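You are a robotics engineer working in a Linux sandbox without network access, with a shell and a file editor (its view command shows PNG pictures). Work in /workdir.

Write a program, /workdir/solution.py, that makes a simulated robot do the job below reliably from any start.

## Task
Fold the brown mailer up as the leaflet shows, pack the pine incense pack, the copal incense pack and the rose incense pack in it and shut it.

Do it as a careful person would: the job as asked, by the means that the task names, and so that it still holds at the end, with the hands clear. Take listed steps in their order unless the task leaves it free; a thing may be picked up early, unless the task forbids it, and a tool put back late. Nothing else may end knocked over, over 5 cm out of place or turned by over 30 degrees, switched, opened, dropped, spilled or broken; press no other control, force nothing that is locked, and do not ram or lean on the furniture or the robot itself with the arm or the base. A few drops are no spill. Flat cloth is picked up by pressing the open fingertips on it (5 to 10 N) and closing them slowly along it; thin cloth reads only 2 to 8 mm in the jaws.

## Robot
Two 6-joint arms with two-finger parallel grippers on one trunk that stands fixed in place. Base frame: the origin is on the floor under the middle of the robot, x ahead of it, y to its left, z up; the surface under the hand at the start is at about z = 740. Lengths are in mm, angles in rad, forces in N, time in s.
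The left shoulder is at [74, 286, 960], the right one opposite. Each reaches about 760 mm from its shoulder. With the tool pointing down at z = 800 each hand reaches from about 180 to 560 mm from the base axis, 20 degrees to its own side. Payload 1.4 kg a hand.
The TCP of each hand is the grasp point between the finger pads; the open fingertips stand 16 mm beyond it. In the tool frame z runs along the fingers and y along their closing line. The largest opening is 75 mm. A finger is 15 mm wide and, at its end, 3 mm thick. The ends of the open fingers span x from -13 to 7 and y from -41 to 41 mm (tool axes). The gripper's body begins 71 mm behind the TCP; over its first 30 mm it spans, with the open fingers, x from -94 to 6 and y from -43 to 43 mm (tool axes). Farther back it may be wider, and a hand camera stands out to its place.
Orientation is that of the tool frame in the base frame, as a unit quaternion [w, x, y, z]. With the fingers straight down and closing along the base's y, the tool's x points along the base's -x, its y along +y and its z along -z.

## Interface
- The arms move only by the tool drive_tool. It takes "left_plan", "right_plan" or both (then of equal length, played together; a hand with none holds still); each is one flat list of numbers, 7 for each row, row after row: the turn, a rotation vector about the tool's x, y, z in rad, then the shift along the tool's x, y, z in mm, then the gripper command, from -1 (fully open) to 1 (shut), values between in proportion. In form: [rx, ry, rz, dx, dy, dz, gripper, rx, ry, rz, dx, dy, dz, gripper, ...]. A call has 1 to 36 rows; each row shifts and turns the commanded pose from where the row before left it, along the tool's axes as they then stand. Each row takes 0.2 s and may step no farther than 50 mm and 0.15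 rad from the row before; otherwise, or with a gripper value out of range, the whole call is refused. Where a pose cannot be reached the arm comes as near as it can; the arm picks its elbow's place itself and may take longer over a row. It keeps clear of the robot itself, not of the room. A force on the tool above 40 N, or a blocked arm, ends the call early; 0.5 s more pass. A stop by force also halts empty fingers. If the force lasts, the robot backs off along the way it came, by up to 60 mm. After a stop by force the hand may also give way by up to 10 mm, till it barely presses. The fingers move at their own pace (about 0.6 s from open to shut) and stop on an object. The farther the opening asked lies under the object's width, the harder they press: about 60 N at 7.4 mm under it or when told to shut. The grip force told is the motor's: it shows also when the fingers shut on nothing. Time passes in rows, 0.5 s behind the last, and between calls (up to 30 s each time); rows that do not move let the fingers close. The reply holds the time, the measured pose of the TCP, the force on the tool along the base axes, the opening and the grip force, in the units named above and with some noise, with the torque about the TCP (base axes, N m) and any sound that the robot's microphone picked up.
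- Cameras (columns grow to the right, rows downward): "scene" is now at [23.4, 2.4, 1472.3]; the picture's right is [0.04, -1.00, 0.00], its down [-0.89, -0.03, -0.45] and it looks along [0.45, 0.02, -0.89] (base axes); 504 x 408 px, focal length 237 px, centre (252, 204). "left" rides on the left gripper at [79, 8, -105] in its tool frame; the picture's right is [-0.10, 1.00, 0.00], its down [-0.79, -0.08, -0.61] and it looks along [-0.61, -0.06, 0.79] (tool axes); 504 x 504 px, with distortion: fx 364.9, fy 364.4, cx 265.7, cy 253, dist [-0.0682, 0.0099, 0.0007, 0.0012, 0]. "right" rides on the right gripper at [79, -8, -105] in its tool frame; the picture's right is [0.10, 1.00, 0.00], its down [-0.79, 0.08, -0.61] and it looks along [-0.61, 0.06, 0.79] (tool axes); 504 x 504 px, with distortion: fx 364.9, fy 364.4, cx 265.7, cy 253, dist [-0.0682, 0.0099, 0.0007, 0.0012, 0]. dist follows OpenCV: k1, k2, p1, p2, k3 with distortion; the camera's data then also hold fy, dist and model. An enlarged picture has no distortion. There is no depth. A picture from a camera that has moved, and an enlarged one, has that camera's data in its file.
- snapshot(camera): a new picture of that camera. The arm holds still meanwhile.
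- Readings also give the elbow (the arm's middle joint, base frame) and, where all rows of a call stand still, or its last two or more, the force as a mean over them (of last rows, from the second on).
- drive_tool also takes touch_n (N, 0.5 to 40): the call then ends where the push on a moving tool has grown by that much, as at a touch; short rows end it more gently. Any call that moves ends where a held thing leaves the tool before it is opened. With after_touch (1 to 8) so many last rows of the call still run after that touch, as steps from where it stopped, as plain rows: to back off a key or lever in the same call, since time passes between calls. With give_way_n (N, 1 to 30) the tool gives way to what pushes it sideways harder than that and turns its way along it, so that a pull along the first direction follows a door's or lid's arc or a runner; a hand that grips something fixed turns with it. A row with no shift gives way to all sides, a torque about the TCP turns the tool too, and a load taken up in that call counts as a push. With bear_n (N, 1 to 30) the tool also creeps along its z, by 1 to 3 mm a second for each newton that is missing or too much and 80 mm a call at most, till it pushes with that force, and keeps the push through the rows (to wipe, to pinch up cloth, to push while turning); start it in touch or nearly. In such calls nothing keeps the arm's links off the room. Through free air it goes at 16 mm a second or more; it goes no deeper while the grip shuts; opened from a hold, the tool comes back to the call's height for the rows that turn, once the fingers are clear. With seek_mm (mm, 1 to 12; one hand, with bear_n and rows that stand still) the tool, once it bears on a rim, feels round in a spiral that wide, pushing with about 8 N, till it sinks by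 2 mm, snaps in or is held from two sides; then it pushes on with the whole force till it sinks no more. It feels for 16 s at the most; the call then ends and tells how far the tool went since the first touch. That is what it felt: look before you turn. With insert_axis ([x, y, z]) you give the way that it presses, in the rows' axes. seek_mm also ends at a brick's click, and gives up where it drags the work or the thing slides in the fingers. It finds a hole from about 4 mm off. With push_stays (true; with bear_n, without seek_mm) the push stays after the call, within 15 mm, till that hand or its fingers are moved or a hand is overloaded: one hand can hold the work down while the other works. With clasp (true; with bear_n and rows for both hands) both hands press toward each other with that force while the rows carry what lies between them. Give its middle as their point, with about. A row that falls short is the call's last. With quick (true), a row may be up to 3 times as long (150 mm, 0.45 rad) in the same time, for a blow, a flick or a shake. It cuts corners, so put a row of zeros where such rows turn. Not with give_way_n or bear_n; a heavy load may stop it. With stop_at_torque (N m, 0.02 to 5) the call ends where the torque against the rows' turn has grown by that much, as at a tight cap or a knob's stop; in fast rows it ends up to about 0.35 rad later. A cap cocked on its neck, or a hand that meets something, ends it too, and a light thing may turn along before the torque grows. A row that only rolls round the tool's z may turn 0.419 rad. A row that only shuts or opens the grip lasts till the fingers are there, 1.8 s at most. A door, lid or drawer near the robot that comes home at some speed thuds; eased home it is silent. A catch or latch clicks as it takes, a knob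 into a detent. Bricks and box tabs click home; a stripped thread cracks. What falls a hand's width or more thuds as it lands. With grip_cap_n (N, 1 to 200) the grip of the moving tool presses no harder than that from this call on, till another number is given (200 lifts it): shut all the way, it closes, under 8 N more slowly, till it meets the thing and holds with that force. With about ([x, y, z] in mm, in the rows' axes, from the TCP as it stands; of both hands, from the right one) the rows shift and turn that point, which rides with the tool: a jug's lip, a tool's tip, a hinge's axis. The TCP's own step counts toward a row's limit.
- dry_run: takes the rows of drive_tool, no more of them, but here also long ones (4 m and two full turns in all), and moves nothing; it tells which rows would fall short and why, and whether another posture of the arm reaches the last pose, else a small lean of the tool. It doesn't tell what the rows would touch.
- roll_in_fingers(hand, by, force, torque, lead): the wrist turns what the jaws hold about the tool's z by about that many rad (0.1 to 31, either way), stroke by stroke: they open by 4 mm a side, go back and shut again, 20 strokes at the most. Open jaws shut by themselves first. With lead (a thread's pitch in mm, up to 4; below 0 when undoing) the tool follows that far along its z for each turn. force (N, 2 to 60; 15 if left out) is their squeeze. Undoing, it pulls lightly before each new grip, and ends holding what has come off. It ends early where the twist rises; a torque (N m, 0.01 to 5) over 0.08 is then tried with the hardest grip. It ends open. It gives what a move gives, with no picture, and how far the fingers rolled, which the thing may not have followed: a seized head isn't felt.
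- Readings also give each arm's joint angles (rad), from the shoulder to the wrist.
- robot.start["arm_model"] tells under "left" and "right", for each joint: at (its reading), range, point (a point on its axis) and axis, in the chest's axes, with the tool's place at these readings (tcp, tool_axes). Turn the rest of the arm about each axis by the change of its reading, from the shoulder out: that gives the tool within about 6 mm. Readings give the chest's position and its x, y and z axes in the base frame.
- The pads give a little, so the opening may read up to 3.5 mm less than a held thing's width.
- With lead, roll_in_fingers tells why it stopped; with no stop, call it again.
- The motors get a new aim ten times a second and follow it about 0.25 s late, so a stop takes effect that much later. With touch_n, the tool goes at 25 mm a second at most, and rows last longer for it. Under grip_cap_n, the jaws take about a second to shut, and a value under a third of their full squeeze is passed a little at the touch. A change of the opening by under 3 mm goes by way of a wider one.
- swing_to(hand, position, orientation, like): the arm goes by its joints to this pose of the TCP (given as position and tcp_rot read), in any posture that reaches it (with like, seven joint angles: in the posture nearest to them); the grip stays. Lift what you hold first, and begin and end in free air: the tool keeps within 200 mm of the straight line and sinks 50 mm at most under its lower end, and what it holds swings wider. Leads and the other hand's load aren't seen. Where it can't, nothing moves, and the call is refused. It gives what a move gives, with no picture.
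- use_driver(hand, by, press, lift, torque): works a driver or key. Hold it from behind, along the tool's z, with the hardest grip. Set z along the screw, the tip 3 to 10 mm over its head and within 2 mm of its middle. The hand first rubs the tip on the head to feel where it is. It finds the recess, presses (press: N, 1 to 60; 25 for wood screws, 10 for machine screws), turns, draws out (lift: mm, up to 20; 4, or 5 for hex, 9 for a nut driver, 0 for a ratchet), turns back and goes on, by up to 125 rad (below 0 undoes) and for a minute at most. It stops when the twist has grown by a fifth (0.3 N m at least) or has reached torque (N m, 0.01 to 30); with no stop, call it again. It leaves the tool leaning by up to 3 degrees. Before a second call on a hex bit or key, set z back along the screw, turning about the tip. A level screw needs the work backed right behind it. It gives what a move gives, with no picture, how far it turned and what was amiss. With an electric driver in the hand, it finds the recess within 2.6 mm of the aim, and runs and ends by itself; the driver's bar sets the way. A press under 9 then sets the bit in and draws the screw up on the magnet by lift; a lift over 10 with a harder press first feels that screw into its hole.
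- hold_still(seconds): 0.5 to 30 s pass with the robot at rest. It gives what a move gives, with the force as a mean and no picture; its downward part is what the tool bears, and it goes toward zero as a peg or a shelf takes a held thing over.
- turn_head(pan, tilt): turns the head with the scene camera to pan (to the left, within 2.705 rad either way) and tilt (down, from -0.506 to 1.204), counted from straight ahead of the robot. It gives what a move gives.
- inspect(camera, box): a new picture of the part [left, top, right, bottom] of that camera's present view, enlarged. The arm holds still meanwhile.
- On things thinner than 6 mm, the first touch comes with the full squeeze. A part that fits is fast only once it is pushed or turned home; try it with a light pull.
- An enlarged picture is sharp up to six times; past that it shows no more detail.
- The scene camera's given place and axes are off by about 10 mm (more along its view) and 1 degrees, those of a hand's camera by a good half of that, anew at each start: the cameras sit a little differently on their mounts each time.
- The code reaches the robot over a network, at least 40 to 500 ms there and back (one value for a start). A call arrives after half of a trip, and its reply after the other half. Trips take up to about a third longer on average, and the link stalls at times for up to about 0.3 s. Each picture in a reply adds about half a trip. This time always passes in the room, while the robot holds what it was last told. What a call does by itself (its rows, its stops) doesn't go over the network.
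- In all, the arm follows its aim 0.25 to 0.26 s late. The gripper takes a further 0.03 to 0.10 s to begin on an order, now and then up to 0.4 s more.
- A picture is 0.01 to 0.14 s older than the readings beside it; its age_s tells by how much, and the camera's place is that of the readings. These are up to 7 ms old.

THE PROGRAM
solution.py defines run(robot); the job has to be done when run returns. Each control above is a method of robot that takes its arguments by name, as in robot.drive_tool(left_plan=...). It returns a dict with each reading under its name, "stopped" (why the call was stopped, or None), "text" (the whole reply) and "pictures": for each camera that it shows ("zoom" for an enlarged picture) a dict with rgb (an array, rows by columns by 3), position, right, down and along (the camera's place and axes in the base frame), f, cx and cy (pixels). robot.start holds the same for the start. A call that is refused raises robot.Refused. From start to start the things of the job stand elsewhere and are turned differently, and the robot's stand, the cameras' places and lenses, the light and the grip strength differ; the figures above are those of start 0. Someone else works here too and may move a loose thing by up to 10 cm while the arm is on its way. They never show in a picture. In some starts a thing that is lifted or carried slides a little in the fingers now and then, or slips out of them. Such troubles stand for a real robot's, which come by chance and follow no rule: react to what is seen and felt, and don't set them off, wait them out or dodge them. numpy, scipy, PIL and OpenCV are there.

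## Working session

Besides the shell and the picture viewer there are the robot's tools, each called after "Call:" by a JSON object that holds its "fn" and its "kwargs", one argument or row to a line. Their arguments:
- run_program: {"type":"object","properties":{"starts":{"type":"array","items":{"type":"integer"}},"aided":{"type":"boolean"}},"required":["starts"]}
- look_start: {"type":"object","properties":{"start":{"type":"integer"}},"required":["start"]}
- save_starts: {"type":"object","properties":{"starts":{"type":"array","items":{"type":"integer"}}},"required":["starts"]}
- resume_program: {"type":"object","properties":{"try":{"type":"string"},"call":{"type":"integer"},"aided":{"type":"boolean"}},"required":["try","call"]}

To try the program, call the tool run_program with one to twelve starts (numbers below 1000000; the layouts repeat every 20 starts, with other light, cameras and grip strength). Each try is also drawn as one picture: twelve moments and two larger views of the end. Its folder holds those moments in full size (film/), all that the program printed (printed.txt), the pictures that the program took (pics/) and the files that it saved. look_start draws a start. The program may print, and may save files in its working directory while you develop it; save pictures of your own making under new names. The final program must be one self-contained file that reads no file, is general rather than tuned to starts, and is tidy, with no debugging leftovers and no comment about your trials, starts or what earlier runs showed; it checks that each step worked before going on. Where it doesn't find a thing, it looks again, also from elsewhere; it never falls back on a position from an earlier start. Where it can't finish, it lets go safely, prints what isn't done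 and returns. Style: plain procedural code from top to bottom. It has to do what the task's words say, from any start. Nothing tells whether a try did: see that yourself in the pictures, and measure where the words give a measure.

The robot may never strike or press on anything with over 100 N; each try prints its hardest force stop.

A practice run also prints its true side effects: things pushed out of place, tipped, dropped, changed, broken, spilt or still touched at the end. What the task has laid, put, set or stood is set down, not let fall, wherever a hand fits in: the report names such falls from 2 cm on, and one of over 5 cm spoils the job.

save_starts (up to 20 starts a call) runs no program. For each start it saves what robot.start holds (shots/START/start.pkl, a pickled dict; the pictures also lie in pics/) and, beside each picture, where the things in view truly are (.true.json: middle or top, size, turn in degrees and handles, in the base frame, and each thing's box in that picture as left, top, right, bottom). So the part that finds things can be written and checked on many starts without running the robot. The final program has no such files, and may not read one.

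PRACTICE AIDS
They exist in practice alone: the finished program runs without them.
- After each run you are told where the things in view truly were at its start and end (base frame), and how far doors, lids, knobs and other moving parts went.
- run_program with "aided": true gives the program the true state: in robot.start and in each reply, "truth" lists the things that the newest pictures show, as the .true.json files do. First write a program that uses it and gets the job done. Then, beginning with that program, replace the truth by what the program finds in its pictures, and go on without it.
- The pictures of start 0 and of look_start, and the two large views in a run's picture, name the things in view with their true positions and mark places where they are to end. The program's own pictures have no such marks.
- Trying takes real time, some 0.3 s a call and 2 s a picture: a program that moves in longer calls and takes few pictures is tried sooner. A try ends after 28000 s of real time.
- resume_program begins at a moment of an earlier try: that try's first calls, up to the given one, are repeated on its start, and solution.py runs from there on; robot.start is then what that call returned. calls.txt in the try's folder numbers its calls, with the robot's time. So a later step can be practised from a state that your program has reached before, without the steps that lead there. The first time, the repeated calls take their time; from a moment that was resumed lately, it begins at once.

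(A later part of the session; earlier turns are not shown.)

View /workdir/pics/a.png

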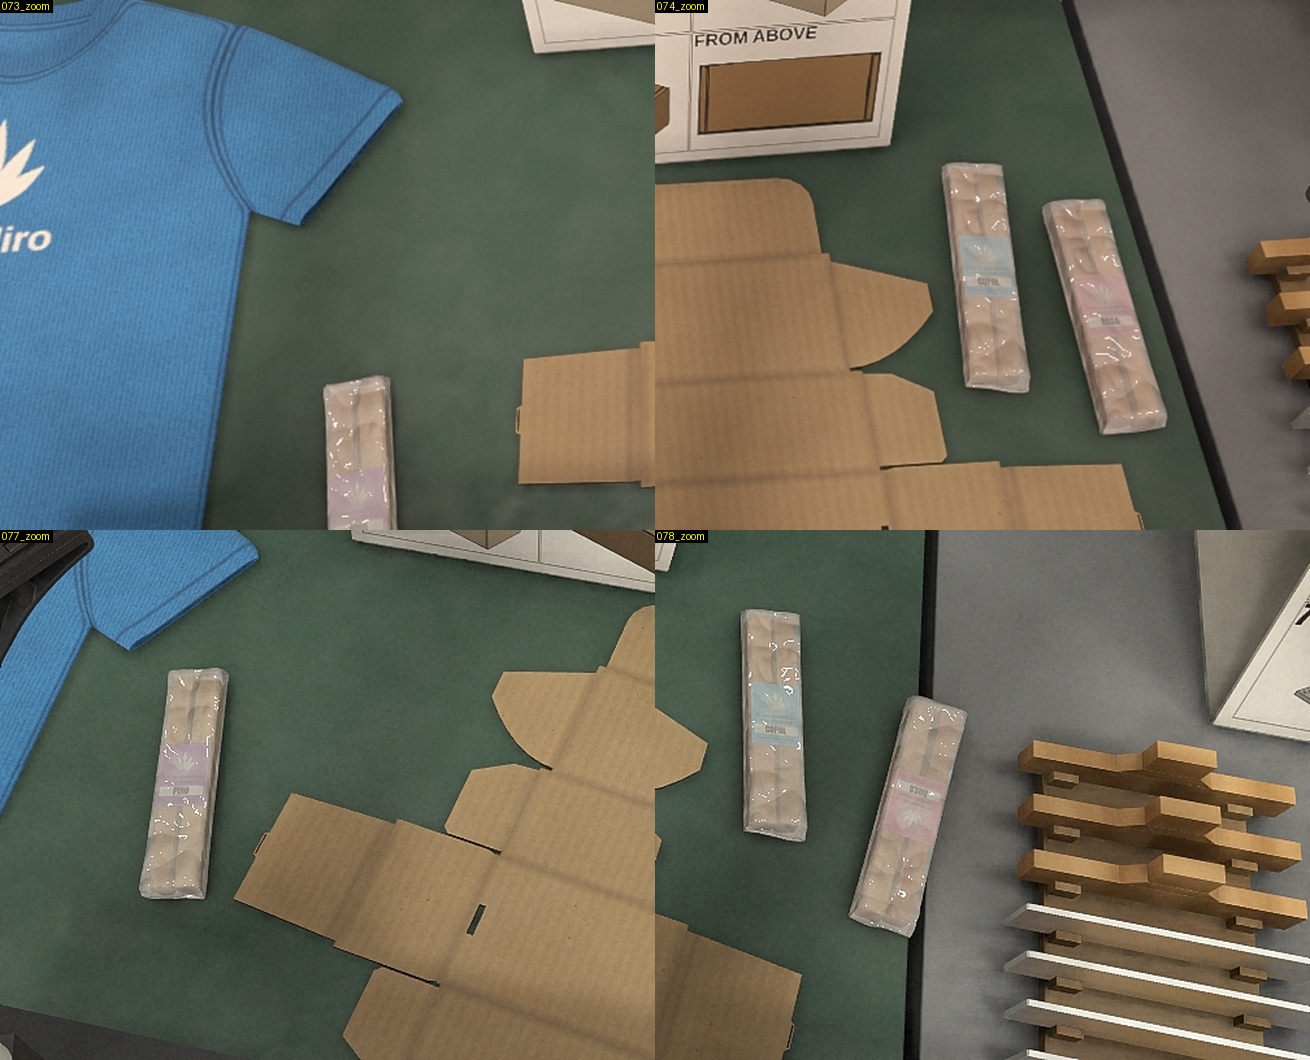

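```bash
cd /workdir; sed -n '/^def run/,$p' runs/026_start3/solution.py; cat runs/026_start3/printed.txt; sed -n '/^def run/,$p' runs/029_start3/solution.py; cat runs/029_start3/printed.txt
```

```text
def run(robot):
    rig, ex = load(robot, "007_start3/cal")
    def f(u, z, t, side, F=(0, 0, 0), g=75.):
        return fg(rig, (u, -25, z), ry(t) @ rz(90) @ DOWN, g, side, F)
    def S(t, side=1): print(rig["read"]["right_grasp_force"], end=""); fstate(rig, "right", side); truth(rig, t, cams=("right",))
    travel(rig, right=f(-122, 60, -2.5, 1))
    drive(rig, right=[f(-122, 8, -2.5, 1)]); settle(rig, "right"); S("above")
    drive(rig, speed=40, right=[f(-122, 0, -2.5, 1), f(-122, 0, -2.5, 1, (0, 0, -24))]); S("press")
    rig["shut"] = ["right"]
    drive(rig, speed=40, cap=9, right=[rig["goal"]["right"]], pause=5); S("pinch")
    u = -49
    for t in (3, 8, 15, 25, 33):
        drive(rig, speed=80, right=[f(u, 3, t, -1, (0, 0, -24), 71.)]); S("roll", -1)
    rig["shut"] = []
    drive(rig, speed=80, right=[f(u, 3, 33, -1, (0, 0, -3), 71.), f(u + 3, 8, 33, -1, g=75.), f(u + 10, 80, 0, -1, g=75.)]); S("off", -1)
    save(rig, "s")
0.1 r aim [-122.  -25.    8.] at [-120.8  -24.1    9.3] F [-1.5, -2.1, 1.6] gap 75.1  above |  | ([362.0, -10.0, 741.0], -93.0, 0)
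0.2 r aim [-122.  -25.    0.] at [-123.   -24.3   -0.5] F [2.5, 2.9, 23.6] gap 74.8  press |  | ([362.0, -10.0, 741.0], -93.0, 0)
6.0 r aim [-122.  -25.    0.] at [-125.2  -25.3   -0.6] F [-0.4, 2.0, 24.0] gap 65.6  pinch |  | ([360.0, -10.0, 742.0], -93.0, 0)
5.8 r aim [-49. -25.   3.] at [-51.7 -25.3   1.4] F [-6.4, -0.3, 20.3] gap 65.6  roll | F=2.5 | ([360.0, -10.0, 741.0], -93.0, 0)
6.0 r aim [-49. -25.   3.] at [-51.3 -25.    1.9] F [-6.4, -0.6, 22.3] gap 65.6  roll | F=7.6 | ([360.0, -10.0, 741.0], -93.0, 0)
5.7 r aim [-49. -25.   3.] at [-50.4 -24.7   1.9] F [-7.2, -1.7, 20.9] gap 65.6  roll | F=14.8 | ([360.0, -10.0, 741.0], -93.0, 0)
6.1 r aim [-49. -25.   3.] at [-49.4 -24.2   1.9] F [-6.5, -1.2, 23.1] gap 65.6  roll | F=25.0 | ([360.0, -10.0, 741.0], -93.0, 0)
5.6 r aim [-49. -25.   3.] at [-48.2 -24.1   1.5] F [-8.2, -0.4, 22.3] gap 65.6  roll | F=33.8 | ([360.0, -10.0, 741.0], -93.0, 0)
0.1 r aim [-39. -25.  80.] at [-38.7 -25.5  75.7] F [0.2, -0.6, -0.2] gap 75.1  off | F=10.3 | ([361.0, -10.0, 742.0], -93.0, 0)
def run(robot):
    rig, ex = load(robot, "026_start3/s")
    B = lambda *a, **k: bp(rig, *a, **k)
    RL = rx(-32) @ ry(12) @ rz(-20) @ DOWN
    def w(a, F=0, t=-18, rad=0):
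        R = rx(20) @ ry(t) @ rz(90) @ DOWN
        f = (F * sin(a) + rad * cos(a), 0, F * cos(a) - rad * sin(a))
        if a < 75:
            p = vec(-48.5 - 71 * cos(a) - 6, -25, 1.5 + 71 * sin(a)) + R[:, 2] * 24
            return B((p[0], p[1], max(p[2], 3)), R, 0., f)
        return B((-48.5 - 46 * cos(a) - 4 * sin(a), -18, 1.5 + 46 * sin(a) - 4 * cos(a)), R, 0., f)
    def F():
        T = truth(rig, "  ", cams=("right", "left")); return T.get("brown mailer front wall", {"now": 50})["now"]
    hold = lambda fx: B((-5, 35, 6), RL, 0., (fx, 0, -30))
    travel(rig, right=B((-120, -25, 70), w(0)[1]))
    travel(rig, left=B((-5, 35, 60), RL, 0.))
    drive(rig, speed=60, left=[B((-5, 35, 6), RL, 0.), hold(0)], right=[B((-128, -18, 40), w(0)[1]), B((-126, -18, 4), w(0)[1])])
    drive(rig, speed=40, right=[w(15, 1, rad=4), w(25, 4, rad=4), w(40, 6, rad=2), w(55, 6), w(70, 7)], left=[hold(-3), hold(-5), hold(-6)]); state(rig, "right"); F()
    lo = 70
    for a in (70, 100, 130, 160):
        if a > 110: hold = lambda fx: B((60, 35, 6), RL, 0., (fx, 0, -30))
        if a == 130: drive(rig, left=[B((-5, 35, 25), RL, 0.), B((60, 35, 25), RL, 0.), B((60, 35, 6), RL, 0.), hold(0)]); 
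        drive(rig, speed=80, right=[w(b, 8 if b < 75 else 11) for b in np.arange(lo, a + 1, 10)], left=[hold(-8)]); state(rig, "right"); last = F()
        for lo in range(a - 20, 19, -20):
            drive(rig, speed=80, right=[w(lo + 10), w(lo)], left=[hold(0)]); now = F()
            if last - now < 2: break
            last = now
        print("fold", a, "rest", now)
    save(rig, "s")
 right aim [-71.4 -17.2  46.8] at [-98.3 -16.9  44.4] F [-15.7, -1.9, 4.7] gap 0.0  
   | F=45.1 | ([361.0, -10.0, 741.0], -93.0, 0)
 right aim [-71.4 -17.2  46.8] at [-85.1 -16.8  54.8] F [-8.0, -0.9, 7.0] gap 0.0  
   | F=76.7 | ([361.0, -10.0, 741.0], -93.0, 0)
   | F=48.5 | ([361.0, -10.0, 741.0], -93.0, 0)
   | F=38.6 | ([361.0, -10.0, 741.0], -93.0, 0)
fold 70 rest 38.6
 right aim [-44.5 -18.   47.5] at [ -1.1 -10.8  71.8] F [-1.6, -1.6, 1.3] gap 0.0  
   | F=55.3 | ([361.0, -10.0, 741.0], -93.0, 0)
   | F=55.2 | ([361.0, -10.0, 741.0], -93.0, 0)
fold 100 rest 55.2
 right aim [-22.  -18.   39.3] at [  7.2 -24.7  43.6] F [-1.1, -0.2, 1.3] gap 0.0  
   | F=55.1 | ([360.0, -10.0, 742.0], -93.0, 0)
   | F=55.1 | ([360.0, -10.0, 742.0], -93.0, 0)
fold 130 rest 55.1
 right aim [ -6.6 -18.   21. ] at [ -8.8 -36.2   6.2] F [-0.5, 0.8, 3.3] gap 0.0  
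   | F=55.1 | ([360.0, -10.0, 741.0], -93.0, 0)
   | F=55.1 | ([360.0, -10.0, 742.0], -93.0, 0)
fold 160 rest 55.1
```

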